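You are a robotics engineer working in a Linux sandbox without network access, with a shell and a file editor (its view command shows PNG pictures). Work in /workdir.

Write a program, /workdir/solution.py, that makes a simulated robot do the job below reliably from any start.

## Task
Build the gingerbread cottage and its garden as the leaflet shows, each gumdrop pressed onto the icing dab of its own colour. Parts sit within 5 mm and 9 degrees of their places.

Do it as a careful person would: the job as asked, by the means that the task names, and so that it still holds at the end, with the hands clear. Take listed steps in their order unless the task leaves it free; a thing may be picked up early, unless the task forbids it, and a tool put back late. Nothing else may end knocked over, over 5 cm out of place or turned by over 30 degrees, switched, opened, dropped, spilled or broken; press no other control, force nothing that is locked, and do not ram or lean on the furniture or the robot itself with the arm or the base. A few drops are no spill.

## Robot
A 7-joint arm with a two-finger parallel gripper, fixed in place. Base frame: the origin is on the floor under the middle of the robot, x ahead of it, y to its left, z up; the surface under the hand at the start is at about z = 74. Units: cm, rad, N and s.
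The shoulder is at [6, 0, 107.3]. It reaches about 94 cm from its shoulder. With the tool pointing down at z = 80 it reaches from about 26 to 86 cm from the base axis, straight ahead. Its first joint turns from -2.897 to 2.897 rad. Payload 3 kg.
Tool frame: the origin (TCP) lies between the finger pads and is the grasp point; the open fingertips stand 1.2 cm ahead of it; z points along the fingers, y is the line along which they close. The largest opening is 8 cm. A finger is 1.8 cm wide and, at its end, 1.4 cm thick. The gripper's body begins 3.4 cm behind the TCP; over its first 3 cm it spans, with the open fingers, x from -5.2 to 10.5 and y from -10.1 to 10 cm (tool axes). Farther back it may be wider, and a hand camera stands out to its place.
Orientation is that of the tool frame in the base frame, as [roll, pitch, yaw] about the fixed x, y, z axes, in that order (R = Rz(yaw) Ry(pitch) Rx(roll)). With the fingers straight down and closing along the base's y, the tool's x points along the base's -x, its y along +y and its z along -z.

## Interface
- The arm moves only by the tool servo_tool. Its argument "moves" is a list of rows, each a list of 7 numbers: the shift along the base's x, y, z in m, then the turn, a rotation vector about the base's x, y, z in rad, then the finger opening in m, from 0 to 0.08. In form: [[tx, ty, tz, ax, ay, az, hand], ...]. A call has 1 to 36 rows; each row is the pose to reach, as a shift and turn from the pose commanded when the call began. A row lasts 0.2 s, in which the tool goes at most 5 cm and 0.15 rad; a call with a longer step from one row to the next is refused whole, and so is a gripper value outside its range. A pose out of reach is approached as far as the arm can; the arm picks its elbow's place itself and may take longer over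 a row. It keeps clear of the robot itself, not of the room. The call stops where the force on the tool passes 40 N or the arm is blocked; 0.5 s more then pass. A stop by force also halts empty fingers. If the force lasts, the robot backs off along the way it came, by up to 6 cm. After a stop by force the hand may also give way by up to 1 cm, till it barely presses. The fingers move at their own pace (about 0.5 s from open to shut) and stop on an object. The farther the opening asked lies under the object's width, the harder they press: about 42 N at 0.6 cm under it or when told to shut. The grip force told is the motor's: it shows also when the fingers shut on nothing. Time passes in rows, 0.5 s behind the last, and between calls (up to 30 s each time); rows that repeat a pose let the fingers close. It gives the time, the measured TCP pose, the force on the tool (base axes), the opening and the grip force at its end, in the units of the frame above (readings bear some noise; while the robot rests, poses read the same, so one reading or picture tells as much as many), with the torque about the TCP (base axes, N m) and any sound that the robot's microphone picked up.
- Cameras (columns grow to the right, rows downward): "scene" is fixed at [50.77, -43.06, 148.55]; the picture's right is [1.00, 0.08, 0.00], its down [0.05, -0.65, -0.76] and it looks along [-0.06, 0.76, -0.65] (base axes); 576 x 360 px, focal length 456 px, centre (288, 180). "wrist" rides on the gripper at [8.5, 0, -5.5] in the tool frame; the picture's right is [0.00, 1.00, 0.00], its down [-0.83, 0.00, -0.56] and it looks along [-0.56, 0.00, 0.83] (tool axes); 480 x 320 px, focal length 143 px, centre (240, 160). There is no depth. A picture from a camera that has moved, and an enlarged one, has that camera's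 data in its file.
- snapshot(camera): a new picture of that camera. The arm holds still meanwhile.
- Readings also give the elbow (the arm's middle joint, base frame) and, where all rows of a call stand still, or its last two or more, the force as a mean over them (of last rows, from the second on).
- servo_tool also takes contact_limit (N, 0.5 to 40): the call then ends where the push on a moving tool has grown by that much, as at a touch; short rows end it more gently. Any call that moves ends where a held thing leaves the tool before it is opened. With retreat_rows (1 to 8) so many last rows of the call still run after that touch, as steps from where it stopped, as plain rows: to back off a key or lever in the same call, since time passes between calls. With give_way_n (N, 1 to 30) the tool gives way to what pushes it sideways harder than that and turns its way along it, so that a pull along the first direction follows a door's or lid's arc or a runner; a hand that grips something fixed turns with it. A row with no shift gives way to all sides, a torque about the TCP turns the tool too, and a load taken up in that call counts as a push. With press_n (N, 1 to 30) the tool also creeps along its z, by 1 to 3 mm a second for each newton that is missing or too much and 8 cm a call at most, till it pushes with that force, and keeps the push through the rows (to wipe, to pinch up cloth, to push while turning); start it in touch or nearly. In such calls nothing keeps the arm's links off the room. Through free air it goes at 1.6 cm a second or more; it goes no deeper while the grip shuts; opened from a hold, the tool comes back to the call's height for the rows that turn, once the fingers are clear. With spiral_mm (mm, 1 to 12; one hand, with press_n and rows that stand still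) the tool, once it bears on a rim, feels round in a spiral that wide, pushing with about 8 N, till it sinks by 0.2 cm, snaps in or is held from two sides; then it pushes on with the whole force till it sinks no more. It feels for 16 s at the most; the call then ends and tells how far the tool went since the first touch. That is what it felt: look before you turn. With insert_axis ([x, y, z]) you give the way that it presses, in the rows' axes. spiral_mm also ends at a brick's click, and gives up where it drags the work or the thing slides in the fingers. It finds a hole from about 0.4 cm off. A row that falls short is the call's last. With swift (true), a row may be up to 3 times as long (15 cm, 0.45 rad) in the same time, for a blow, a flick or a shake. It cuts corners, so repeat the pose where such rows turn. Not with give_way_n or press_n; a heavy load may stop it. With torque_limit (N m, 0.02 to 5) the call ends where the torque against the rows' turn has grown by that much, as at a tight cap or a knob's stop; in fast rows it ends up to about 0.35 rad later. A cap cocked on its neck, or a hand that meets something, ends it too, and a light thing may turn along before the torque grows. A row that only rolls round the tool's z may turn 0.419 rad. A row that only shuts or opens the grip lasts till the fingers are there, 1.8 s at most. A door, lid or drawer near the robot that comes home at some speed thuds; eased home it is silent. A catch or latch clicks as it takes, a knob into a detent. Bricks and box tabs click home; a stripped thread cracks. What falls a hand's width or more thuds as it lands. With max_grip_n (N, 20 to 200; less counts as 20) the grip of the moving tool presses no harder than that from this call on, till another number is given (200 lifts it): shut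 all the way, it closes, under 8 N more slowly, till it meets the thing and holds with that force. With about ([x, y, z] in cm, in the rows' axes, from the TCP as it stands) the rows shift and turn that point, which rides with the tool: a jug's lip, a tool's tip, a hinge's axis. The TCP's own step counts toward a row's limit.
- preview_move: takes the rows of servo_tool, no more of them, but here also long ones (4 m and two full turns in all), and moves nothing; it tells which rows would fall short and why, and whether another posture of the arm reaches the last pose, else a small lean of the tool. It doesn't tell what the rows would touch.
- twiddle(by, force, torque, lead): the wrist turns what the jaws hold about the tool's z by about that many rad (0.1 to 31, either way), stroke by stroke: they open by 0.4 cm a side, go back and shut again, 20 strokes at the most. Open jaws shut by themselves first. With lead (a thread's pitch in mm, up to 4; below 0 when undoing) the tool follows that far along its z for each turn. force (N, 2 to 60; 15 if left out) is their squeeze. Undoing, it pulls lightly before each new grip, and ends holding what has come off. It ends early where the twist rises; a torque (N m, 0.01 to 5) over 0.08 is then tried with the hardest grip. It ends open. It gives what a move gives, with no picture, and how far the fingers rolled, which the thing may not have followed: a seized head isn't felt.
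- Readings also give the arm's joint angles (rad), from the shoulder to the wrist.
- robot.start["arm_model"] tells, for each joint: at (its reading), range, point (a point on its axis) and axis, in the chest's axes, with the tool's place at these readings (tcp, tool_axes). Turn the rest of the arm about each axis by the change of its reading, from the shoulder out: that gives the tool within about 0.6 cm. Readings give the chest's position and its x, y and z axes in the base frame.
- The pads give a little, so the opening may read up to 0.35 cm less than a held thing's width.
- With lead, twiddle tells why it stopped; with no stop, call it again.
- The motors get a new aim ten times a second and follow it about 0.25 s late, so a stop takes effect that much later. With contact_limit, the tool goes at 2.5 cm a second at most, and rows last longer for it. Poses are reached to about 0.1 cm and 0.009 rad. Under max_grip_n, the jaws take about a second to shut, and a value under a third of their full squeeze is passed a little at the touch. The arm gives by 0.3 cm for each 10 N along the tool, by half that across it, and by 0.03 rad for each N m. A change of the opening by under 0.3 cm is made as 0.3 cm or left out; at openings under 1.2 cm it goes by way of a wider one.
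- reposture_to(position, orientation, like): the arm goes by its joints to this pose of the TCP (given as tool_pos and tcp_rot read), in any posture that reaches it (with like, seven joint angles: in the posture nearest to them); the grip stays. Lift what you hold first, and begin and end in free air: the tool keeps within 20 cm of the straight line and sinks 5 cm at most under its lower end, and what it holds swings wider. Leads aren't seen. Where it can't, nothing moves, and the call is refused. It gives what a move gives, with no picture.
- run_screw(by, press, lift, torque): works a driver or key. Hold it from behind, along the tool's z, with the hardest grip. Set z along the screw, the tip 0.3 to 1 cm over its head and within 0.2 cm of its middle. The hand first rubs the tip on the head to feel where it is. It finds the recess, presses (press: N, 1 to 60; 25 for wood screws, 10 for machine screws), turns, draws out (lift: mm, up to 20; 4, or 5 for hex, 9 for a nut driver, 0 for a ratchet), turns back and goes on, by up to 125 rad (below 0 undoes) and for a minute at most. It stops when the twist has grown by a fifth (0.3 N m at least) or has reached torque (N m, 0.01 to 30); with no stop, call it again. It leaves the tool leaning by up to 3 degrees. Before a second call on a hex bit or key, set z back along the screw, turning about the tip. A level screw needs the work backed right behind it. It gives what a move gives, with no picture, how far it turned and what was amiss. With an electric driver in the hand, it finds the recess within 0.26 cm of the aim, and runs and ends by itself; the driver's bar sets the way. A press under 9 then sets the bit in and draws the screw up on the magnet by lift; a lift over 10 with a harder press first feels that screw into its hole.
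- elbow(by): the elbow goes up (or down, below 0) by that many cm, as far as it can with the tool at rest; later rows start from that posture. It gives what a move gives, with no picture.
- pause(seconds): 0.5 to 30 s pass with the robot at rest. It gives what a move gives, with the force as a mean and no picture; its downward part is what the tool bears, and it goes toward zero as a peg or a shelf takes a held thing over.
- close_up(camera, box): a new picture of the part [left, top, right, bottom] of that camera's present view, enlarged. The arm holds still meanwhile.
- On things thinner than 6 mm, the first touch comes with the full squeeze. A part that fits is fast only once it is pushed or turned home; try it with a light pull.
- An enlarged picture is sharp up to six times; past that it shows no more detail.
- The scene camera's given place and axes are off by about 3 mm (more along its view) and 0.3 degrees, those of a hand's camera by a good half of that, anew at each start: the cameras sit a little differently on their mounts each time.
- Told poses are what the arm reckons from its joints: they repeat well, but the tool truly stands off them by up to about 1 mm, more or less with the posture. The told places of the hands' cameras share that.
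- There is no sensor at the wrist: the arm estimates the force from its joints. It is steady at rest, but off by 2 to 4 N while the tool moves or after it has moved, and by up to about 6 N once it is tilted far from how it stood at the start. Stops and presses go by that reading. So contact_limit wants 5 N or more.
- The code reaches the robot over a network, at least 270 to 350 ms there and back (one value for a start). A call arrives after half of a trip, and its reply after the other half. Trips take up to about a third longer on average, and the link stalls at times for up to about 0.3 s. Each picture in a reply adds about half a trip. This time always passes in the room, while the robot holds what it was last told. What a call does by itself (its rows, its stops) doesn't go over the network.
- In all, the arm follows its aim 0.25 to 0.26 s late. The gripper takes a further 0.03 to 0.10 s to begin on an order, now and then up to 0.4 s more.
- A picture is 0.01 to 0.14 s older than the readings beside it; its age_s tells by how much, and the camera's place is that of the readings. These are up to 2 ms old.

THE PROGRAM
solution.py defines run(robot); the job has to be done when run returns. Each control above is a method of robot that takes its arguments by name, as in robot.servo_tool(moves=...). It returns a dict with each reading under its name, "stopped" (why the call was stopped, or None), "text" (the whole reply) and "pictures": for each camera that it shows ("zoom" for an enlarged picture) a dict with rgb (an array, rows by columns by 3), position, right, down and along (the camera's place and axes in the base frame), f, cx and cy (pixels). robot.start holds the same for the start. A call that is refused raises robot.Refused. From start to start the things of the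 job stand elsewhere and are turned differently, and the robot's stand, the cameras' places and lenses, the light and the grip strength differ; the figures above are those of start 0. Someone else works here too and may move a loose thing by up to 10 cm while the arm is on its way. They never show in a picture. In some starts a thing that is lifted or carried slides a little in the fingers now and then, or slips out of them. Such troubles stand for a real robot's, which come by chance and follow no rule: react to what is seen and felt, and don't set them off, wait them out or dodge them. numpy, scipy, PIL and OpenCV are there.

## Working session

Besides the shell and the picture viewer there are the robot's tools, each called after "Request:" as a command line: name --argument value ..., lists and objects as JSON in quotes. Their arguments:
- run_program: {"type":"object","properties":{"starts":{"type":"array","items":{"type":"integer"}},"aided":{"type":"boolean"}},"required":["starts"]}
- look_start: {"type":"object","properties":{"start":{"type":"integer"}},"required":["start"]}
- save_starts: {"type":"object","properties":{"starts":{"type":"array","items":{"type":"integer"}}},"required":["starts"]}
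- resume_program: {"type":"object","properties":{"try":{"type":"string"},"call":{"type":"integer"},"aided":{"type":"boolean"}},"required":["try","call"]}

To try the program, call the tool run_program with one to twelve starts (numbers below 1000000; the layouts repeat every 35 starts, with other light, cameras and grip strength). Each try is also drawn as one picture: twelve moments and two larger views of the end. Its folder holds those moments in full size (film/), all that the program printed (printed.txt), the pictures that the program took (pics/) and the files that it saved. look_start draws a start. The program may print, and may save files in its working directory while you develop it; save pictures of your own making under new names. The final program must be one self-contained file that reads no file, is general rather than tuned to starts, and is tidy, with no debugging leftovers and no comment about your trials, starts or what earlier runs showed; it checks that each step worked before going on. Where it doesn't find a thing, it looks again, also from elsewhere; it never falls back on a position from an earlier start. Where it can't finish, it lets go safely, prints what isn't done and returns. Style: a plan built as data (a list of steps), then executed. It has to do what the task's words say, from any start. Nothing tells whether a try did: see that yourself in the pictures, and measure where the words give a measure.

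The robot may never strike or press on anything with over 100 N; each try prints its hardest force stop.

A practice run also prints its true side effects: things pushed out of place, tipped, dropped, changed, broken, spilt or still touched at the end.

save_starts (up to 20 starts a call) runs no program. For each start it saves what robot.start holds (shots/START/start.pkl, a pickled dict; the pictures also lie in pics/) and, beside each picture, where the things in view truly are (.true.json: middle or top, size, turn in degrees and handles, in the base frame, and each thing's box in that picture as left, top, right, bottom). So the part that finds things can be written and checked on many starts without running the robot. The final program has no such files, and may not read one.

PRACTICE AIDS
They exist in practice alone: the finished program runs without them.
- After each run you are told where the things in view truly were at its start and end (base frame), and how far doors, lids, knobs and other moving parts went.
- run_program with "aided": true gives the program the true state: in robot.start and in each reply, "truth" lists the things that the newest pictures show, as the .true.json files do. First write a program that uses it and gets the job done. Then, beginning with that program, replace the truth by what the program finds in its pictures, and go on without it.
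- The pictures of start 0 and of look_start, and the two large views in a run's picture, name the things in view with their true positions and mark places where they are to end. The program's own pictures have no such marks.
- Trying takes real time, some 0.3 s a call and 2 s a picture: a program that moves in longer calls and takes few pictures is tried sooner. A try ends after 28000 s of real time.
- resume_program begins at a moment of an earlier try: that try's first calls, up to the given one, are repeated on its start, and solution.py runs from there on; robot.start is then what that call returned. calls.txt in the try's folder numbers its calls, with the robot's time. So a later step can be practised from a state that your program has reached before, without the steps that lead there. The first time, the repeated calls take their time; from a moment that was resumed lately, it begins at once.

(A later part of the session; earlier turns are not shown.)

```bash
cd /workdir; cat src/f_build.py | head -420
```

```text
# ------------------------------------------------------------------ building

NUDGES = (0, 0, 0.05, -0.05, 0.1, -0.1)
GIVE = 0.03  # cm for each N on the tool


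def distance(shape, A, B):
    """How far the shape's farthest-moved point lies apart between two poses."""
    return np.linalg.norm(apply(A, shape.cloud) - apply(B, shape.cloud), axis=1).max()


def stance(thing):
    """The thing's pose once the fingers have closed on it, which stands a leaning biscuit up."""
    T = thing.T
    return T @ rot(x=-np.arctan2(T[2, 1], T[2, 2])) if thing.on_edge else T


def ways_round(thing):
    turns = GRIPS[thing.name].turns
    return [rot(z=2 * np.pi * k / turns) for k in range(turns)]


def awkwardness(tools, boxes, cloud):
    """What speaks against coming down to these poses of the hand: its lean and all that is near it."""
    tools = [shift(z=7) @ tools[0], shift(z=3) @ tools[0], *tools]
    room = np.min([clearance(T, boxes, cloud) for T in tools], 0)
    fingers, body = room[:8].min(), room[8:].min()
    return lean(tools[-1]) ** 2 + 3 * max(0, 0.5 - fingers) ** 2 + 2 * max(0, 1 - body) ** 2 + 3 * (body < 0.22) + 20 * (body < 0.1)


class Builder(Scene):
    """Carries out the steps of the plan."""

    def __init__(self, robot):
        super().__init__(robot)
        self.dragged = np.eye(4)
        self.gripped = self.origin = None
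        self.misses = 0

    def note(self, *a):
        pass

    def around(self, thing, T):
        """The points of all other things near the pose T."""
        cloud = self.obstacles(thing)
        return cloud[np.linalg.norm((cloud - T[:3, 3])[:, :2], axis=1) < 24]

    def strain(self, *tools):
        """Nothing if the arm reaches these poses, and some way above them, with ease; infinite if it doesn't at all."""
        for cost, margin, rise in ((0, 0.12, 9), (2, 0.04, 3)):
            if all(self.arm.solve(T, margin) is not None for tool in tools for T in (tool, shift(z=rise) @ tool)):
                return cost
        return np.inf

    def choose(self, thing, step, failed):
        """The hold, and the ways round of the part and of its place, that suit both taking and placing it best, if any do."""
        grip = GRIPS[thing.name]
        boxes, body = hand_boxes(grip.opening), np.c_[thing.shape.low, thing.shape.high].reshape(1, 6)
        starts = [stance(thing) @ turn for turn in ways_round(thing)]
        goals = [self.board.T @ step.goal @ turn for turn in ways_round(thing)]
        ways = [step.way(thing.shape, goal) for goal in goals]
        at_start, at_goal = self.around(thing, starts[0]), self.around(thing, goals[0])
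        built = [other for other in self.others(thing) if other.carrier is self.board]
        crowding = [20 * max(0, 0.4 - min([clearance(way.entry, body, other.cloud)[0] for other in built], default=1))
                    for way in ways]
        prisms = [prism for other in built for prism in other.shape.placed(other.T)]

        def taking(k, G):
            tool = starts[k] @ G
            return awkwardness([tool], boxes, at_start) + sum(abs(tool[:3, 1] @ T[:3, 1]) > 0.9 for T in failed), [tool]

        def placing(k, G):
            entry, corner = ways[k].entry, ways[k].corner
            tools = [T @ G for T in (entry, *ways[k].descent[:2], ways[k].descent[-1])]
            cost = awkwardness(tools, boxes, at_goal) + crowding[k]
            if corner is not None:
                eye, corner = (entry @ G @ MOUNT)[:3, 3], apply(entry, [corner * 1.05])
                cost += 0.6 * any(prism.hides(eye, corner)[0] for prism in prisms + thing.shape.placed(entry))
                cost += 0.3 * (1 - unit(eye - corner[0])[2])
            return cost, tools

        def cheapest(rate, G, limit):
            found = (np.inf, 0)
            for (cost, tools), k in sorted(((rate(k, G), k) for k in range(grip.turns)), key=lambda option: option[0][0]):
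                if cost < min(limit, found[0]):
                    found = min(found, (cost + self.strain(*tools), k))
            return found

        best = (12.0, None, 0, 0)
        for cost, G in sorted(grip.holds, key=lambda hold: hold[0] + lean(hold[1]) ** 2):
            if cost + lean(G) ** 2 < best[0]:
                take, start = cheapest(taking, G, best[0] - cost)
                place, goal = cheapest(placing, G, best[0] - cost - take) if take < np.inf else (np.inf, 0)
                if cost + take + place < best[0]:
                    best = (cost + take + place, G, start, goal)
        cost, G, start, goal = best
        if G is None:
            return None
        self.note("choose", thing.name, cost, G[:3, 3], G[2, 0], G[0, 0])
        return G, ways_round(thing)[start], step.goal @ ways_round(thing)[goal]

    def better_places(self, rack):
        """Free places close to the rack's own, those first where its biscuits are easiest to get at."""
        arm, parts = self.arm, [thing for thing in self.others() if thing.carrier is rack]
        view, rest = self.camera.shoot(box_round(rack.T[:3, 3], 17)), self.obstacles(rack, *parts)
        tall, low = cKDTree(rest[rest[:, 2] > TABLE + 6, :2]), cKDTree(rest[rest[:, 2] < TABLE + 3, :2])
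        ground = rack.T[:3, 3] + np.mgrid[-19:19:0.5, -19:19:0.5, 0:1].reshape(3, -1).T
        ground = ground[view.shows(ground, self.blockers(rack) + rack.shape.placed(rack.T))]
        ground = ground[likeness(view.sample(view.project(ground)[None])[0], "table") < 0.1]

        def covered(T):
            return (np.abs(apply(inv(T), ground)[:, :2]) < rack.shape.high[:2] + 0.5).all(1)

        def free(T):
            return (covered(T) & ~covered(rack.T)).sum() < 6 and low.query(apply(T, rack.shape.cloud)[:, :2])[0].min() > 0.9

        def bother(T):
            places = apply(T, [part.local[:3, 3] for part in parts])
            return sum(max(0, arm.radius(place) - 76) ** 2 + max(0, 13 - tall.query(place[:2])[0]) ** 2 for place in places)

        places = [shift(far * np.cos(way), far * np.sin(way)) @ rack.T @ inv(self.dragged) @ rot(z=turn)
                  for far in (2.5, 4.2) for way in np.arange(16) * np.pi / 8 for turn in (0, 0.2, -0.2, 0.4, -0.4)]
        return sorted((T for T in places if all(map(free, arm.line(rack.T, T, 2.0, 0.3)))), key=bother)

    def within_reach(self, thing, step, T):
        """Whether the part could be taken and placed if its rack stood at T."""
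        rack, now = thing.carrier, thing.carrier.T
        rack.T = T
        choice = self.choose(thing, step, [])
        rack.T = now
        return choice is not None

    def make_room(self, thing, step):
        """Drags the part's rack by one of its ends, never far from where it first stood, till the hand gets at the part."""
        arm, rack = self.arm, thing.carrier
        boxes, cloud = hand_boxes(8.0), self.obstacles(rack)
        rest = self.obstacles(rack, *(other for other in self.things if other.carrier is rack))
        grips = [shift(0, y, 2.2) @ hand_down(heading, tilt)
                 for y in (7.2, 4.5, -4.5, -7.2) for heading in (np.pi / 2, -np.pi / 2) for tilt in LEANS]
        grips = sorted(((awkwardness([rack.T @ G], boxes, cloud), G) for G in grips), key=lambda grip: grip[0])
        for T in self.better_places(rack)[:30]:
            G = next((G for cost, G in grips
                      if cost + awkwardness([T @ G], boxes, rest) < 3 and not self.strain(rack.T @ G, T @ G)), None)
            if G is not None and self.within_reach(thing, step, T):
                arm.jaws(8.0)
                self.travel(shift(z=4) @ rack.T @ G)
                self.refit(rack, [self.camera.shoot(rack.cloud)], 0.5)
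                self.note("drag", (inv(rack.T) @ T)[:3, 3], rotvec(inv(rack.T) @ T), G[:3, 3], lean(G))
                if not arm.move(shift(z=2) @ rack.T @ G, rack.T @ G, step=0.6, contact_limit=8):
                    arm.jaws(7.2)
                    arm.move(T @ G, step=0.4, contact_limit=12)
                    self.dragged = self.dragged @ inv(rack.T) @ arm.aim @ inv(G)
                    rack.T = arm.aim @ inv(G)
                    arm.jaws(8.0)
                arm.move(shift(z=4) @ arm.aim, step=1.2)
                return

    def take(self, thing, step, failed):
        """Finds the part, grips and lifts it. Returns its place on the board, the way round that suits the grip."""
        arm, grip = self.arm, GRIPS[thing.name]
        overview = self.locate(thing.carrier or thing)
        if thing.carrier and failed:
            overview = self.examine(thing)
        choice = self.choose(thing, step, failed)
        if choice is None:
            if thing.carrier and thing.carrier.name == "small rack":
                self.make_room(thing, step)
            raise Trouble(f"the {thing.name} can't be reached")
        G, turn, goal = choice
        thing.T = thing.T @ turn
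        if thing.on_edge:
            arm.jaws(0.0)
        arm.jaws(grip.opening)
        self.travel(shift(z=3.5) @ stance(thing) @ G)
        view = self.camera.shoot(thing.cloud)
        if not (self.refit(thing, [view], 0.7, IN_RACK, 0.6) if thing.on_edge
                else self.refit(thing, [view], 0.6) and self.refit(thing, [overview, view], 0.4)):
            raise Trouble(f"the {thing.name} has been moved")
        tool = stance(thing) @ G
        mouth = shift(*(thing.T @ G - tool)[:3, 3]) @ tool
        arm.move(shift(z=3) @ mouth, shift(z=2) @ mouth, step=1.5)
        failed.append(tool)
        if arm.move(mouth, tool, step=0.6, contact_limit=8):
            raise Trouble(f"the fingers met something beside the {thing.name}")
        self.held, self.hold, self.gripped, self.origin = thing, inv(G), inv(G), stance(thing)
        for opening in grip.squeeze:
            arm.jaws(opening)
        self.note("gripped", arm.gap, arm.reply["finger_force"])
        if not self.has_hold() or abs(arm.gap - grip.width) > 0.05 + 0.05 * grip.width:
            self.let_go()
            raise Trouble(f"the fingers missed the {thing.name}")
        arm.move(shift(z=0.5) @ arm.aim, shift(z=3.5) @ arm.aim, step=1.0)
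        self.check_grip()
        return goal

    def has_hold(self):
        return self.arm.grip_force > 0.6

    def check_grip(self):
        if not self.has_hold():
            raise Trouble(f"the {self.held.name} has slipped out of the fingers")

    def let_go(self):
        self.arm.jaws(GRIPS[self.held.name].opening)
        self.held = None
        self.arm.move(shift(z=0.6) @ self.arm.aim, shift(z=4) @ self.arm.aim, step=1.2)

    def sites(self, goal, way):
        """The edges that the held biscuit has to meet: those of its slot, or of each biscuit that it locks into."""
        place, built = cKDTree(apply(goal, self.held.shape.cloud)), [other for other in self.others() if other.carrier is self.board]
        for thing in built if way.corner is None else [self.board]:
            T, colours = inv(self.board.T) @ thing.T, thing.shape.colours
            rows = thing.shape.marks @ T[:3, :3].T
            rows[:, 0] += T[:3, 3]
            near = (place.query(rows[:, 0])[0] < 1.9) & (colours != "foil")
            if near.any():
                yield Shape(self.board.shape.prisms[:1], [(colour, rows[near & (colours == colour)]) for colour in set(colours[near])])

    def sight(self, goal, way, afresh=False):
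        """Measures the board and the part in the fingers together. Returns whether the board is where it was thought to be.

        A biscuit has to meet narrow openings, so for it the edges round those have the last word.
        """
        self.check_grip()
        thing, board, seen = self.held, self.board, True
        cloud, centre = apply(self.arm.aim @ self.hold, thing.shape.cloud), (board.T @ goal)[:3, 3]
        views = [self.camera.shoot(np.r_[cloud, box_round(centre, 9 if afresh or not thing.on_edge else 3)])]
        if way.corner is not None and not afresh:
            views.append(self.camera.shoot(box_round(apply(board.T @ goal, way.corner + UP), 2)))
        if afresh or not thing.on_edge:
            seen = self.refit(board, views, 0.7 if afresh else 0.25, [0.3, 0.3, 0.03, 0.001, 0.001, 0.008])
        if seen and thing.on_edge:
            at = shift(*goal[:3, 3])
            fits = [adjust(views, site, lambda x, _: board.T @ at @ pose(x[:3], x[3] * UP) @ inv(at),
                           [0.1, 0.1, 0.02, 0.002], 0.35, self.blockers(board), blur=0.1) for site in self.sites(goal, way)]
            self.note("site", *(value for pair in fits for value in pair))
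            numbers = np.mean([numbers for numbers, share in fits if share > 0.5] or np.zeros((1, 4)), 0)
            board.T = board.T @ at @ pose(numbers[:3], numbers[3] * UP) @ inv(at)
        blockers, slid = self.blockers(thing), 0.0
        if way.corner is None:
            slid = slide(views[0], thing.shape, self.gripped, blockers)
            slack = [0.08, 0.02, 0.08, 0.004, 0.006 if thing.on_edge else 0.03, 0.004, 0.01]
        else:
            slack = [0.02, 0.02, 0.02, 0.004, 0.006, 0.004, 0.05 + 0.3 * np.sin(lean(self.arm.aim))]

        def hold(x):
            return pose(x[:3], x[3:6]) @ shift(z=slid) @ self.gripped @ shift(x[6])

        numbers, share = adjust(views, thing.shape, lambda x, view: view.tool @ hold(x), slack, 0.35, blockers)
        self.hold = hold(numbers)
        self.note("slid" if slid else "sight", seen, slid, share, numbers[:3], numbers[3:])
        return seen

    def reach_for(self, T):
        """The tool's pose that brings the held part to the pose T on the board."""
        return self.board.T @ T @ inv(self.hold)

    def hover(self, goal, way):
        """Carries the part to above its place, higher than all that is built, and makes sure of the board."""
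        tallest = max(other.cloud[:, 2].max() for other in self.others() if self.board in (other, other.carrier))
        rise = max(3, tallest + 1.5 - apply(self.board.T @ way.entry, self.held.shape.cloud)[:, 2].min())
        for _ in range(2):
            self.travel(self.reach_for(shift(z=rise) @ way.entry))
            if self.sight(goal, way, afresh=True):
                return
            self.locate(self.board)

    def peek(self, goal, way):
        """If the cottage hides the slot from the camera, draws the hand back for a look at it."""
        middle, entry = apply(self.board.T @ goal, [1.1 * UP]), self.reach_for(way.entry)
        away = unit((entry - entry @ MOUNT)[:3, 3] * (1 - UP))
        prisms = [prism for other in self.others() if other.carrier is self.board for prism in other.shape.placed(other.T)]
        for back in (0, 7, 9):
            tool = shift(*back * away + 1.5 * UP) @ entry
            if not any(prism.hides((tool @ MOUNT)[:3, 3], middle)[0] for prism in prisms):
                if back and not self.strain(tool):
                    self.travel(tool)
                    self.sight(goal, way)
                return

    def line_up(self, goal, way):
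        """Brings the held part to the start of its way in."""
        for _ in range(3):
            tool = self.reach_for(way.entry)
            self.arm.move(shift(z=0.6) @ tool, step=1.5)
            self.arm.move(tool, step=0.3)
            self.sight(goal, way)
            T = inv(self.board.T) @ self.arm.aim @ self.hold
            self.note("entry", (inv(way.entry) @ T)[:3, 3], distance(self.held.shape, T, way.entry))
            if distance(self.held.shape, T, way.entry) < 0.2:
                return

    def sink(self, depth):
        """Takes note that the part hangs lower in the fingers by depth."""
        tool = self.arm.aim
        self.hold = self.gripped = inv(tool) @ shift(z=-depth) @ tool @ self.gripped

    def gauge(self, goal, way):
        """Stands the held biscuit on the icing beside its slot, which either shows or undoes a slide in the fingers."""
        arm, cloud = self.arm, self.around(self.held, self.board.T @ goal)
        self.hold = self.gripped
        tool = max((self.reach_for(goal @ shift(0, side, way.depth)) for side in (1.1, -1.1)),
                   key=lambda T: clearance(T, hand_boxes(arm.gap), cloud).min())
        arm.move(shift(z=2.2) @ tool, step=1.5)
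        arm.move(shift(z=1.1) @ tool, step=0.4)
        stop = arm.move(tool, tool, step=0.2, contact_limit=8)
        self.note("gauge", stop and "STOP", arm.tool[2, 3] - tool[2, 3], arm.force)
        self.sink(max(0, arm.tool[2, 3] - tool[2, 3] - 0.04))
        arm.move(shift(z=0.5) @ arm.aim, step=0.25)
        self.sight(goal, way)

    def seat(self, goal, way):
        """Lowers the held part into its place; a hand that ends too high has met something on the way."""
        arm = self.arm
        free, start, tools = arm.force[2], arm.aim, [self.reach_for(T) for T in way.descent for _ in range(2)]
        stop = arm.move(*tools, step=0.4, contact_limit=9)
        self.check_grip()
        short = arm.tool[2, 3] - tools[-1][2, 3] + GIVE * max(0, arm.force[2] - free)
        self.note("stage", stop and "STOP", short, arm.force[2] - free, (inv(tools[-1]) @ arm.tool)[:3, 3])
        if short > way.play:
            self.misses += 1
            self.sink(min(0, arm.tool[2, 3] - self.reach_for(shift(z=way.depth) @ goal)[2, 3]))
            arm.move(shift(z=max(0, start[2, 3] - arm.aim[2, 3])) @ arm.aim, step=0.6)
            raise Trouble(f"the {self.held.name} doesn't go into its place")

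    def inspect(self, thing, goal):
        """Makes sure that the part that has been let go sits in its place."""
        thing.carrier, thing.local = self.board, goal
        self.examine(thing)
        error = inv(goal) @ thing.local
        off, turned = np.linalg.norm(apply(error, thing.shape.middle) - thing.shape.middle), np.linalg.norm(rotvec(error))
        self.note("inspect", off, turned)
        if off > 0.38 or turned > 0.12:
            raise Trouble(f"the {thing.name} doesn't sit in its place")

    def press(self, thing):
        """Pushes on the gumdrop's top with the shut fingers, a little harder each time, until it snaps fast."""
        arm, top = self.arm, shift(*apply(thing.T, thing.shape.high[2] * UP))
        boxes, cloud, heading = hand_boxes(0.0), self.around(thing, top), arm.stance(arm.aim)[2]
        options = [(0.02 * abs(turn), top @ hand_down(heading + turn, tilt) @ shift(-0.58 * np.sign(tilt), 0, -1.2))
                   for turn in np.arange(-12, 12) * np.pi / 12 for tilt in LEANS]
        options.sort(key=lambda option: option[0] + awkwardness([shift(z=-0.2) @ option[1]], boxes, cloud))
        tool = next((T for _, T in options if not self.strain(T)), None)
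        if tool is None:
            raise Trouble(f"the {thing.name} can't be reached")
        arm.jaws(0.0)
        self.travel(shift(z=1.5) @ tool)
        arm.move(shift(z=0.3) @ tool, step=0.6)
        for depth in np.arange(0.3, 2.0, 0.15):
            arm.move(shift(z=-depth) @ tool, shift(z=-depth) @ tool, step=0.15)
            self.note("press", lean(tool), depth, arm.force, arm.tool[2, 3] - tool[2, 3])
            if "snap" in arm.heard or arm.force[2] > 34 or arm.tool[2, 3] < tool[2, 3] - 0.7:
                break
        arm.move(shift(z=0.5) @ tool, shift(z=4) @ tool, step=1.2)
        if "snap" not in arm.heard:
            raise Trouble(f"the {thing.name} doesn't snap on")

    def recover(self):
        """Frees the hand after trouble; a part that it still holds goes back to where it came from."""
        arm, thing = self.arm, self.held
        arm.move(shift(z=2) @ arm.aim, step=1.0)
        if thing and self.has_hold():
            tool = self.origin @ inv(self.hold)
            self.travel(shift(z=3) @ tool)
            self.camera.shoot(apply(self.origin, thing.shape.cloud))
            arm.move(shift(z=1.6) @ tool, step=0.5)
            arm.move(shift(z=0.15) @ tool, step=0.3, contact_limit=8)
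        if thing:
            if not thing.carrier:
                thing.T = shift(*(arm.aim[:3, 3] - thing.T[:3, 3])[:2]) @ thing.T
            self.let_go()

    def withdraw(self):
        """Lifts the hand well clear of everything."""
        arm = self.arm
        try:
            if self.held:
                self.recover()
            self.travel(shift(*arm.polar(arm.azimuth(arm.aim[:3, 3]), 50, TABLE + 34)) @ hand_down(arm.stance(arm.aim)[2]))
        except (Trouble, arm.robot.Refused) as trouble:
            print(f"The hand couldn't withdraw: {trouble}.")

    def do(self, step):
        """Carries out one step, starting it afresh after trouble."""
        thing = next(thing for thing in self.things if thing.name == step.part and not thing.placed)
        failed, self.misses, self.arm.heard = [], 0, ""
        for attempts_left in range(5, -1, -1):
            try:
                goal = self.take(thing, step, failed)
                way = step.way(thing.shape, goal @ shift(y=NUDGES[self.misses]))
                self.hover(goal, way)
                if way.corner is not None:
                    self.peek(goal, way)
                    self.gauge(goal, way)
                self.line_up(goal, way)
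                self.seat(goal, way)
                self.let_go()
                self.inspect(thing, goal)
                if way.press and "snap" not in self.arm.heard:
                    self.press(thing)
                if "crash" in self.arm.heard:
                    raise Trouble("something broke")
                thing.placed, thing.local = True, goal
                return
            except Trouble as trouble:
                self.note("trouble", trouble)
                self.recover()
                if "crash" in self.arm.heard:
                    raise Trouble("something broke") from trouble
                if not attempts_left:
                    raise


def run(robot):
    builder, to_do = Builder(robot), list(PLAN)
    try:
        builder.survey()
        while to_do:
```

```bash
cd /workdir; tail -8 src/f_build.py; cat src/e_plan.py; cat dev/main.py; cat src/d_scene.py
```

```text
    try:
        builder.survey()
        while to_do:
            builder.do(to_do[0])
            to_do.pop(0)
    except (Trouble, robot.Refused) as trouble:
        print(f"Stopped because {trouble}. Not done: {', '.join(step.part for step in to_do)}.")
    builder.withdraw()


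# ------------------------------------------------------------------ the plan

Grip = namedtuple("Grip", "holds opening squeeze width turns")
# depth: how far the part sinks in; play: how far the hand may end short; corner: the one that enters a slot first
Way = namedtuple("Way", "entry descent depth play corner press", defaults=(0.0, 0.7, None, False))
Step = namedtuple("Step", "part goal way")

LEANS = np.arange(-5, 6) * 0.15


def holds(xs, zs, headings=(np.pi,), tilts=LEANS, rolls=(0,), cost=0.0, off_centre=0.015):
    """Poses of the tool in a part's axes, with the pads' middle at x, z; the first of each is the best liked."""
    return [(cost + off_centre * x ** 2 + 0.3 * abs(z - zs[0]) + 2 * abs(roll),
             shift(x, 0, z) @ hand_down(heading, tilt) @ rot(x=roll) @ shift(z=-0.3))
            for x, z, heading, tilt, roll in itertools.product(xs, zs, headings, tilts, rolls)]


def by_faces(xs, zs, opening=1.5, ends=()):
    options = holds(xs, zs, (np.pi, 0), off_centre=0.25) + holds(ends, zs[::2], (np.pi, 0), LEANS / 4, off_centre=0.25)
    return Grip(options, opening, (1.0, 0.46), 0.6, 2)


# opening and squeeze: what the jaws are asked for in turn (a short last stroke spares a biscuit);
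# width: of the part between them; turns: the ways round in which it is the same
GRIPS = {
    "wall": by_faces([0], [6.35]),
    "window gable": by_faces([0], [8.7, 9.2]),
    "doorway gable": by_faces([0], [8.7, 9.2]),
    "door": by_faces([0, 0.6, -0.6], [4.75, 5.0, 5.25], 1.3),
    "forked tree": by_faces([0], [7.2, 7.6]),
    "pointed tree": by_faces([0], [8.2]),
    "fence": by_faces([0, 0.75, -0.75, 1.5, -1.5, 2.2, -2.2], [3.65, 3.3, 3.9], ends=[2.8, -2.8]),
    "roof": Grip(holds([0], [1.85], tilts=LEANS + 0.05) + holds([0], [1.85], tilts=LEANS - 0.05)
                 + holds([0], [2.0], (np.pi / 2,), cost=0.3), 2.5, (1.44,), 1.66, 2),
    "wafer": Grip(holds([0, 2.5, -2.5, 4.5, -4.5], [1.12, 1.35], rolls=(0, 0.13, -0.13, 0.24, -0.24)), 2.4, (1.2,), 1.4, 2),
    **{colour + " gumdrop": Grip(holds([0], [1.42, 1.65]), 3.2, (1.75,), 2.0, 24) for colour in DABS},
}


def into_slot(shape, goal):
    """One corner of the foot enters first and is pushed against the slot's end, which guides the other corner in.

    The part drops the last bit, as bending snaps it.
    """
    reach = np.abs(shape.cloud[shape.cloud[:, 2] < 0.1, 0]).max()
    slant = np.clip(0.3 / reach, 0.08, 0.22)

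    def corner(inward, height, tilt):
        return goal @ shift(reach - inward, 0, height) @ rot(y=tilt) @ shift(-reach)

    descent = [corner(0.3, 0.6, slant), corner(-0.2, 0.6, slant), corner(-0.25, 0.55, 0.65 * slant),
               corner(-0.3, 0.45, 0.3 * slant), goal @ shift(0.3, 0, 0.33) @ rot(y=-0.12 / shape.high[2])]
    return Way(corner(0.3, 1.35, slant), descent, 1.0, 0.125, np.array([reach, 0, 0]))


def over_notches(depth):
    return lambda _, goal: Way(shift(z=depth + 0.8) @ goal, [shift(z=depth / 2) @ goal, shift(z=0.2) @ goal], depth, 1.0)


def onto_rests(_, goal):
    return Way(shift(z=1.7) @ goal, [shift(z=0.22) @ goal])


def onto_icing(_, goal):
    return Way(shift(z=1.2) @ goal, [shift(z=0.05) @ goal], press=True)


def slot(index):
    x, y, half_x, half_y = SLOTS[index]
    return shift(x, y, -1.0) @ rot(z=np.pi / 2 * (half_y > half_x))


def roof(side):
    """A panel on the gables' slopes, against the stops at the eaves."""
    return HOUSE @ rot(z=side) @ shift(6.56, 0, 4.48) @ rot(y=np.radians(40)) @ shift(-4.15)


HOUSE = shift(-4.5, 3.5)
PLAN = [
    Step("wall", slot(0), into_slot),
    Step("wall", slot(1), into_slot),
    Step("window gable", HOUSE @ shift(y=4.8), over_notches(5.9)),
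    Step("doorway gable", HOUSE @ shift(y=-4.8), over_notches(5.9)),
    Step("door", slot(2), into_slot),
    Step("roof", roof(0), onto_rests),
    Step("roof", roof(np.pi), onto_rests),
    Step("wafer", HOUSE @ shift(z=9.9) @ rot(z=np.pi / 2), onto_rests),
    Step("forked tree", slot(3), into_slot),
    Step("pointed tree", slot(3) @ shift(z=1.0) @ rot(z=np.pi / 2), over_notches(7.0)),
    Step("fence", slot(4), into_slot),
    Step("fence", slot(5), into_slot),
    *(Step(colour + " gumdrop", shift(*DABS[colour], 0.3), onto_icing) for colour in ("red", "yellow", "green", "purple")),
]

# ---- dev hook
import pickle, traceback, copy, time as _time
_LOG=open('log.txt','w')
def _f(x):
    if isinstance(x,(np.ndarray,np.floating,float)): return str(np.round(x,3).tolist()).replace(', ',' ')
    return str(x)
class Spy:
    def __init__(s,r): s._r=r; s.start=r.start; s.Refused=r.Refused; s.n=0; s.now=r.start.get('truth',[]); s.rec=[('start',{},s.slim(r.start))]
    def slim(s,rep):
        rep=dict(rep); rep['pictures']={k:{a:b for a,b in p.items() if a!='rgb'} for k,p in rep.get('pictures',{}).items()}; return rep
    def __getattr__(s,k):
        f=getattr(s._r,k)
        def g(**kw):
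            rep=f(**kw); s.n+=1; s.rec.append((k,kw,s.slim(rep)))
            if rep.get('truth'): s.now=rep['truth']
            for l in rep['text'].split('\n'):
                if 'heard' in l: log('SOUND',l[-100:])
            if rep.get('stopped'): log('STOP',str(rep['stopped'])[:100],rep['contact_force'])
            return rep
        return g
SPY=None
def log(*a): _LOG.write(f'{SPY.n if SPY else 0} '+' '.join(_f(x) for x in a)+'\n'); _LOG.flush()
Builder.note=lambda self,*a: log(*a)
Scene.note=lambda self,*a: log(*a)
_do=Builder.do
def _do2(self,step):
    log('=== STEP',step.part,'clock',self.arm.reply['clock'])
    SPY.states[SPY.n]=(PLAN_INDEX(step),[(t.name,None if t.carrier is None else self.things.index(t.carrier),t.local) for t in self.things],self.camera.white,self.camera.amend,self.arm.aim,self.arm.opening)
    return _do(self,step)
PLAN_INDEX=lambda step:[k for k,s in enumerate(PLAN) if s is step][0]
Builder.do=_do2
_run=run
def run(robot):
    global SPY
    SPY=Spy(robot); SPY.states={}
    try: _run(SPY)
    except Exception: log('EXC',traceback.format_exc()[-900:])
    finally:
        log('END clock',SPY.rec[-1][2].get('clock')); pickle.dump((SPY.rec,SPY.states),open('rec.pkl','wb')); pickle.dump(SPY.shots,open('shots.pkl','wb'))
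_init=Builder.__init__
def _init2(self,robot):
    _init(self,robot); SPY.b=self; SPY.shots={}
Builder.__init__=_init2
_shoot=Camera.shoot
def _shoot2(self,points):
    v=_shoot(self,points); b=SPY.b
    SPY.shots[SPY.n]=([(t.name,None if t.carrier is None else b.things.index(t.carrier),t.local) for t in b.things],None if b.held is None else b.things.index(b.held),b.hold,self.white,self.amend,b.arm.aim,b.arm.gap)
    return v
Camera.shoot=_shoot2


# ------------------------------------------------------------------ what is where

FULL_TURN = np.arange(45) * 2 * np.pi / 45
# how a thing is searched for: its yaws, pixels per cm, and the slack of its fit (shifts and turns, in its own axes)
SEARCH = {
    "board": (FULL_TURN, 1.6, [0.5, 0.5, 0.02, 0.001, 0.001, 0.04]),
    "rack": (FULL_TURN, 2.0, [0.5, 0.5, 0.02, 0.001, 0.001, 0.04]),
    "roof": (FULL_TURN[:23], 3.0, [0.5, 0.5, 0.2, 0.02, 0.02, 0.05]),
    "wafer": (FULL_TURN[:23], 3.5, [0.5, 0.5, 0.3, 0.001, 0.03, 0.05]),
    "gumdrop": ([0.0], 5.0, [0.5, 0.5, 0.3, 0.001, 0.001, 0.001]),
}
LEVELS = {"board": TABLE + 2, "rack": TABLE}
IN_RACK = [0.4, 0.2, 0.03, 0.03, 0.004, 0.02]


class Thing:
    """A thing with its pose, which rides with its carrier: the rack that it stands in, or the board."""

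    def __init__(self, name, carrier=None, local=None):
        self.name, self.kind, self.shape = name, name.split()[-1], SHAPES[name]
        self.carrier, self.local = carrier, local
        self.on_edge = any(name == part for content in RACKS.values() for part, _ in content)
        self.placed = False

    @property
    def T(self):
        if self.carrier is None:
            return self.local
        return None if self.carrier.T is None else self.carrier.T @ self.local

    @T.setter
    def T(self, T):
        self.local = T if self.carrier is None else inv(self.carrier.T) @ T

    @property
    def cloud(self):
        return apply(self.T, self.shape.cloud)


def box_round(point, half, height=0.0):
    return point + np.array(list(itertools.product((-half, half), (-half, half), (-height, height))))


def clearance(tool, boxes, cloud):
    """How far each of the boxes, given in the tool's frame, is from the cloud and the table."""
    local = apply(inv(tool), cloud)
    local = local[((local > boxes[:, 0::2].min(0) - 3) & (local < boxes[:, 1::2].max(0) + 3)).all(1), None]
    beyond = np.maximum(boxes[:, 0::2] - local, local - boxes[:, 1::2])
    distance = np.linalg.norm(np.maximum(beyond, 0), axis=2) + np.minimum(beyond.max(2), 0)
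    lowest = np.minimum(boxes[:, 0::2] * tool[2, :3], boxes[:, 1::2] * tool[2, :3]).sum(1) + tool[2, 3]
    return np.minimum(distance.min(0, initial=3.0), lowest - TABLE)


class Scene:
    """Knows the things on the table, finds them and moves the hand about between them."""

    def __init__(self, robot):
        self.arm = Arm(robot)
        self.camera = Camera(self.arm)
        self.board, self.leaflet = Thing("board"), Thing("leaflet")
        self.things = [self.board, self.leaflet]
        for name, content in RACKS.items():
            rack = Thing(name)
            self.things += [rack] + [Thing(part, rack, shift(0, y, 0.8)) for part, y in content]
        self.things += [Thing(name) for name in ("roof", "roof", "wafer", *(colour + " gumdrop" for colour in DABS))]
        self.held, self.hold = None, np.eye(4)

    def others(self, *without):
        return [thing for thing in self.things if thing.T is not None and thing is not self.held and thing not in without]

    def obstacles(self, *without):
        return np.concatenate([np.zeros((0, 3))] + [thing.cloud for thing in self.others(*without)])

    def blockers(self, thing):
        """The prisms that may hide a part of the thing from the camera."""
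        near = self.arm.aim[:3, 3] if thing is self.held else thing.T[:3, 3]
        prisms = [prism for other in self.others(thing) if np.linalg.norm((other.T[:3, 3] - near)[:2]) < 28
                  for prism in other.shape.placed(other.T) if prism.high - prism.low > 0.02]
        if self.held not in (None, thing):
            prisms += self.held.shape.placed(self.arm.aim @ self.hold)
        return prisms

    def boxes(self):
        """The hand with what it holds."""
        boxes = hand_boxes(self.arm.gap)
        if self.held:
            cloud = apply(self.hold, self.held.shape.cloud)
            boxes = np.r_[boxes, [np.c_[cloud.min(0), cloud.max(0)].ravel()]]
        return boxes

    def route(self, goal):
        """Poses up, across and down to the goal, high enough to pass over everything and within reach."""
        arm, cloud, boxes, routes = self.arm, self.obstacles(), self.boxes(), []
        joints = arm.solve(goal)
        for rise, inward in itertools.product(np.arange(0, 41, 2), (0, 4, 9)):
            height = min(arm.aim[2, 3], goal[2, 3]) + rise
            start, end = (shift(z=max(0, height - T[2, 3])) @ T for T in (arm.aim, goal))
            way = arm.arc(start, end, joints, inward)
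            if rise == 40 or all(clearance(T, boxes, cloud).min() > 2.5 for T in [start, way[-1], *way]):
                routes.append(arm.line(arm.aim, start, 2.5) + [start] + way + arm.line(end, goal, 2.5))
                if all(arm.solve(T) is not None for T in way[1:-1:2]):
                    return routes[-1]
                if len(routes) == 6:
                    break
        return routes[0]

    def untwist(self):
        """Goes by the joints to a plain posture higher up, if one of the ways there keeps clear of everything."""
        arm, cloud, boxes, options = self.arm, self.obstacles(), self.boxes(), []
        upright = shift(*arm.aim[:3, 3]) @ hand_down(arm.stance(arm.aim)[2])
        for height, T in itertools.product((25, 32, 39), (arm.aim, upright)):
            T = shift(z=max(0, TABLE + height - T[2, 3])) @ T
            joints = arm.solve(T)
            if joints is not None and abs(joints[2]) < 0.4 and abs(joints[4]) < 1.0:
                way = [arm.forward(arm.joints + share * (joints - arm.joints))[0] for share in np.linspace(0, 1, 25)]
                options.append((min(clearance(tool, boxes, cloud).min() for tool in way), T, joints))
        room, T, joints = max(options, key=lambda option: option[0], default=(0, None, None))
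        self.note("untwist", room, arm.joints, joints)
        if room > 1.5:
            with contextlib.suppress(arm.robot.Refused):
                arm.reposture(T, joints)

    def travel(self, goal):
        arm, stop = self.arm, None
        for _ in range(3):
            if stop or (arm.twisted() and not self.held):
                arm.move(shift(z=np.clip(TABLE + 20 - arm.aim[2, 3], 0, 6)) @ arm.aim, step=2.0)
                self.untwist()
            stop = arm.follow(self.route(goal))
            if stop != "fell short":
                break
            self.note("short", arm.joints, (arm.tool - goal)[:3, 3])
        if stop:
            raise Trouble(f"the arm was stopped on its way ({stop})")

    def viewpoints(self, point, height, slant=0.0, facing=None):
        """Poses from which the camera looks at the point, the handiest first, each from another side."""
        arm, cloud, boxes, found = self.arm, self.obstacles(), self.boxes(), []
        headings = arm.azimuth(point) + np.arange(4) * np.pi / 2 if facing is None else facing
        for heading in headings:
            for tilt, more, extra in ((-0.3, 0, 0), (-0.3, 0, 6), (0, 0.3, 0), (0.2, 0.5, 0), (-0.6, -0.3, 0), (0, 0.4, 8)):
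                eye = point + (height + extra) * (UP - np.tan(slant + more) * rot(z=heading)[:3, 0])
                T = shift(*eye) @ hand_down(heading, tilt + 0.7 * slant) @ shift(*-MOUNT[:3, 3])
                q = arm.solve(T)
                if slant + more < 1 and q is not None and q[3] > 1.0 and clearance(T, boxes, cloud).min() > 2.5:
                    found.append((abs(q[6] - arm.joints[6]) + 5 * abs(more) + 0.1 * extra, T))
                    break
        return [T for _, T in sorted(found, key=lambda pair: pair[0])]

    def spot(self, thing, view, near, radius):
        """Searches the picture for the thing, with all that it carries. Returns a score and the pose."""
        yaws, scale, _ = SEARCH[thing.kind]
        prisms = thing.shape.prisms + [prism for other in self.things if other.carrier is thing
                                       for prism in other.shape.placed(other.local)]
        taken = [(other.T, other.shape.high[:2] + min(thing.shape.high[:2]) / 2) for other in self.others(thing)
                 if other.kind in ("board", "rack") or other.name == thing.name]
        return search(view, prisms, np.r_[near[:2], LEVELS.get(thing.kind, TABLE)], radius, yaws, scale, taken)

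    def refit(self, thing, views, reach, slack=None, enough=0.5):
        """Fits the thing's pose to the pictures. Returns whether it is there."""
        slack = SEARCH[thing.kind][2] if slack is None else slack
        T = shift(*thing.T[:2, 3], LEVELS[thing.kind]) @ rot(z=yaw_of(thing.T)) if thing.kind in LEVELS else thing.T
        T, share = fit(views, thing.shape, T, slack, reach, self.blockers(thing))
        self.note("refit", thing.name, share, (inv(thing.T) @ T)[:3, 3], rotvec(inv(thing.T) @ T))
        if share > enough:
            thing.T = T
        return share > enough

    def turn_right_way(self, rack, view):
        """A rack looks the same either way round, so the outlines of the biscuits in it decide."""
        def agreement(T):
            rack.T = T
            return sum(fit([view], part.shape, part.T, IN_RACK, 0.5, self.blockers(part))[1]
                       for part in self.others() if part.carrier is rack)

        rack.T = max((rack.T, rack.T @ rot(z=np.pi)), key=agreement)

    def sweep(self, azimuth, offsets):
        """Pictures from high up, at these angles round the shoulder."""
        for offset in offsets:
            point = self.arm.polar(azimuth + offset, 60, TABLE)
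            self.travel(shift(*point + 42 * UP) @ hand_down(azimuth + offset + np.pi / 2, -0.3) @ shift(*-MOUNT[:3, 3]))
            yield self.camera.shoot(apply(shift(*point) @ rot(z=azimuth + offset), box_round(0, 1) * [32, 20, 0]))

    def survey(self):
        """Finds the board, where the fixed camera points or else anywhere in reach, and then all the rest."""
        arm, fixed = self.arm, self.arm.robot.start["pictures"]["scene"]
        focus = np.array(fixed["position"]) + np.array(fixed["along"]) * (TABLE - fixed["position"][2]) / fixed["along"][2]
        arm.move(shift(z=max(0, TABLE + 32 - arm.aim[2, 3])) @ arm.aim)
        for view in self.sweep(arm.azimuth(focus), (0, -0.4, 0.4, 0.8, -0.8, -1.2)):
            palest = view.rgb.min(2)
            self.camera.balance(view, view.rgb[palest >= np.percentile(palest, 97)])
            score, T = self.spot(self.board, view, view.eye, 26)
            if score > 0.33:
                self.board.T = T
                if self.refit(self.board, [view], 1.0):
                    break
        else:
            raise Trouble("the cake board isn't in sight")
        icing = apply(self.board.T, np.mgrid[-13:13.1, -10:10.1, 0:1].reshape(3, -1).T)
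        self.camera.balance(view, view.sample(view.project(icing)[None])[0])
        calibrated, views = self.camera.calibrate(), []
        for view in self.sweep(arm.azimuth(self.board.T[:3, 3]), (-0.7, -0.35, 0, 0.35, 0.7)):
            views.append(view)
            calibrated = calibrated or self.camera.calibrate()
        self.find_leaflet()
        for thing in self.things[2:]:
            if thing.carrier is None:
                score, T = max((self.spot(thing, view, view.eye, 32) for view in views), key=lambda pair: pair[0])
                thing.T = T if score > 0.4 else None
                self.note("survey", thing.name, score, T[:3, 3])

    def find_leaflet(self):
        """The leaflet stands behind the board and is only in the way; its foot tells where."""
        arm, middle = self.arm, self.board.T[:3, 3]
        azimuth = arm.azimuth(middle)
        near = arm.polar(azimuth, arm.radius(middle) + 24, TABLE)
        self.travel(shift(*arm.polar(azimuth, arm.radius(middle) - 5, TABLE + 36)) @ hand_down(azimuth, -0.1))
        view = self.camera.shoot(box_round(near, 34))
        foot = Prism("paper", rectangle(-21, 21, 0, 4), -0.3, 0, self.leaflet.shape.prisms[0].frame)
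        score, T = search(view, [foot], near, 12, azimuth - np.pi / 2 + np.arange(-5, 6) * 0.14, 1.5)
        self.note("leaflet", score, T[:3, 3], self.camera.white, self.camera.amend[:3, 3])
        if score > 0.25:
            self.leaflet.T = T
            self.refit(self.leaflet, [view], 2.0, [2, 2, 0.05, 0.003, 0.003, 0.1])

    def locate(self, thing):
        """Finds a thing on the table afresh: where it last was, from two sides, then all over. Returns the picture."""
        for wide in (False, True):
            if wide:
                views = self.sweep(self.arm.azimuth(self.board.T[:3, 3]), (0.9, 0.55, 0.2, -0.15, -0.5, -0.85))
                score, T = max((self.spot(thing, view, view.eye, 34) for view in views), key=lambda pair: pair[0])
                thing.T = T if score > 0.3 else None
            if thing.T is None:
                continue
            near, size = thing.T[:3, 3], max(thing.shape.high[:2])
            for viewpoint in self.viewpoints(near, 22 + size)[:2]:
                self.travel(viewpoint)
                view = self.camera.shoot(box_round(near, 8 + size / 2))
                score, T = self.spot(thing, view, near, 12)
                self.note("spot", thing.name, score, T[:3, 3] - near)
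                if score > 0.4:
                    thing.T = T
                    if self.refit(thing, [view], 0.7):
                        if thing.kind == "rack":
                            self.turn_right_way(thing, view)
                        return view
        raise Trouble(f"the {thing.name} isn't in sight")

    def examine(self, thing):
        """Measures a part that should stand in its rack or on the board, a biscuit by its face. Returns the picture."""
        middle, expected, blockers = apply(thing.T, thing.shape.middle), thing.T, self.blockers(thing)
        marks = apply(expected, thing.shape.marks[:, 0] + 0.1 * unit(thing.shape.marks[:, 2:].sum(1)))

        def hidden(T):
            return np.any([prism.hides((T @ MOUNT)[:3, 3], marks) for prism in blockers], 0).mean().round(1)

        if thing.on_edge:
            viewpoints = self.viewpoints(middle, 19, 0.65, yaw_of(expected) + np.pi / 2 + np.array([0, np.pi, 0.5, np.pi - 0.5]))
            slack, starts = [0.5, 0.1, 0.4, 0.04, 0.08, 0.03], [shift(), shift(z=1), shift(1.3), shift(-1.3)]
            starts += [shift(-2 * tilt, 0, 0.5) @ rot(y=tilt) for tilt in (0.2, -0.2, 0.4, -0.4)]
        else:
            viewpoints = self.viewpoints(middle, 19, 0.65) if thing.kind == "gumdrop" else self.viewpoints(middle, 22)
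            slack, starts = [0.6, 0.6, 0.15, 0.03, 0.05, 0.08], [shift(), shift(1.2), shift(-1.2), shift(y=1.2), shift(y=-1.2)]
        for viewpoint in sorted(viewpoints, key=hidden)[:2]:
            self.travel(viewpoint)
            view = self.camera.shoot(np.r_[thing.cloud, box_round(middle, 5, 3)])
            self.refit(thing.carrier, [view], 0.4, [0.1, 0.1, 0.02, 0.001, 0.001, 0.003])
            blockers, best = self.blockers(thing), (None, 0.6)
            for start in starts:
                best = max(best, fit([view], thing.shape, thing.T @ start, slack, 0.9, blockers), key=lambda pair: pair[1])
                if best[1] > 0.8:
                    break
            if best[0] is not None:
                self.note("examine", best[1], (inv(thing.T) @ best[0])[:3, 3], rotvec(inv(thing.T) @ best[0]))
                thing.T = best[0]
                return view
        raise Trouble(f"the {thing.name} isn't where it should be")
```

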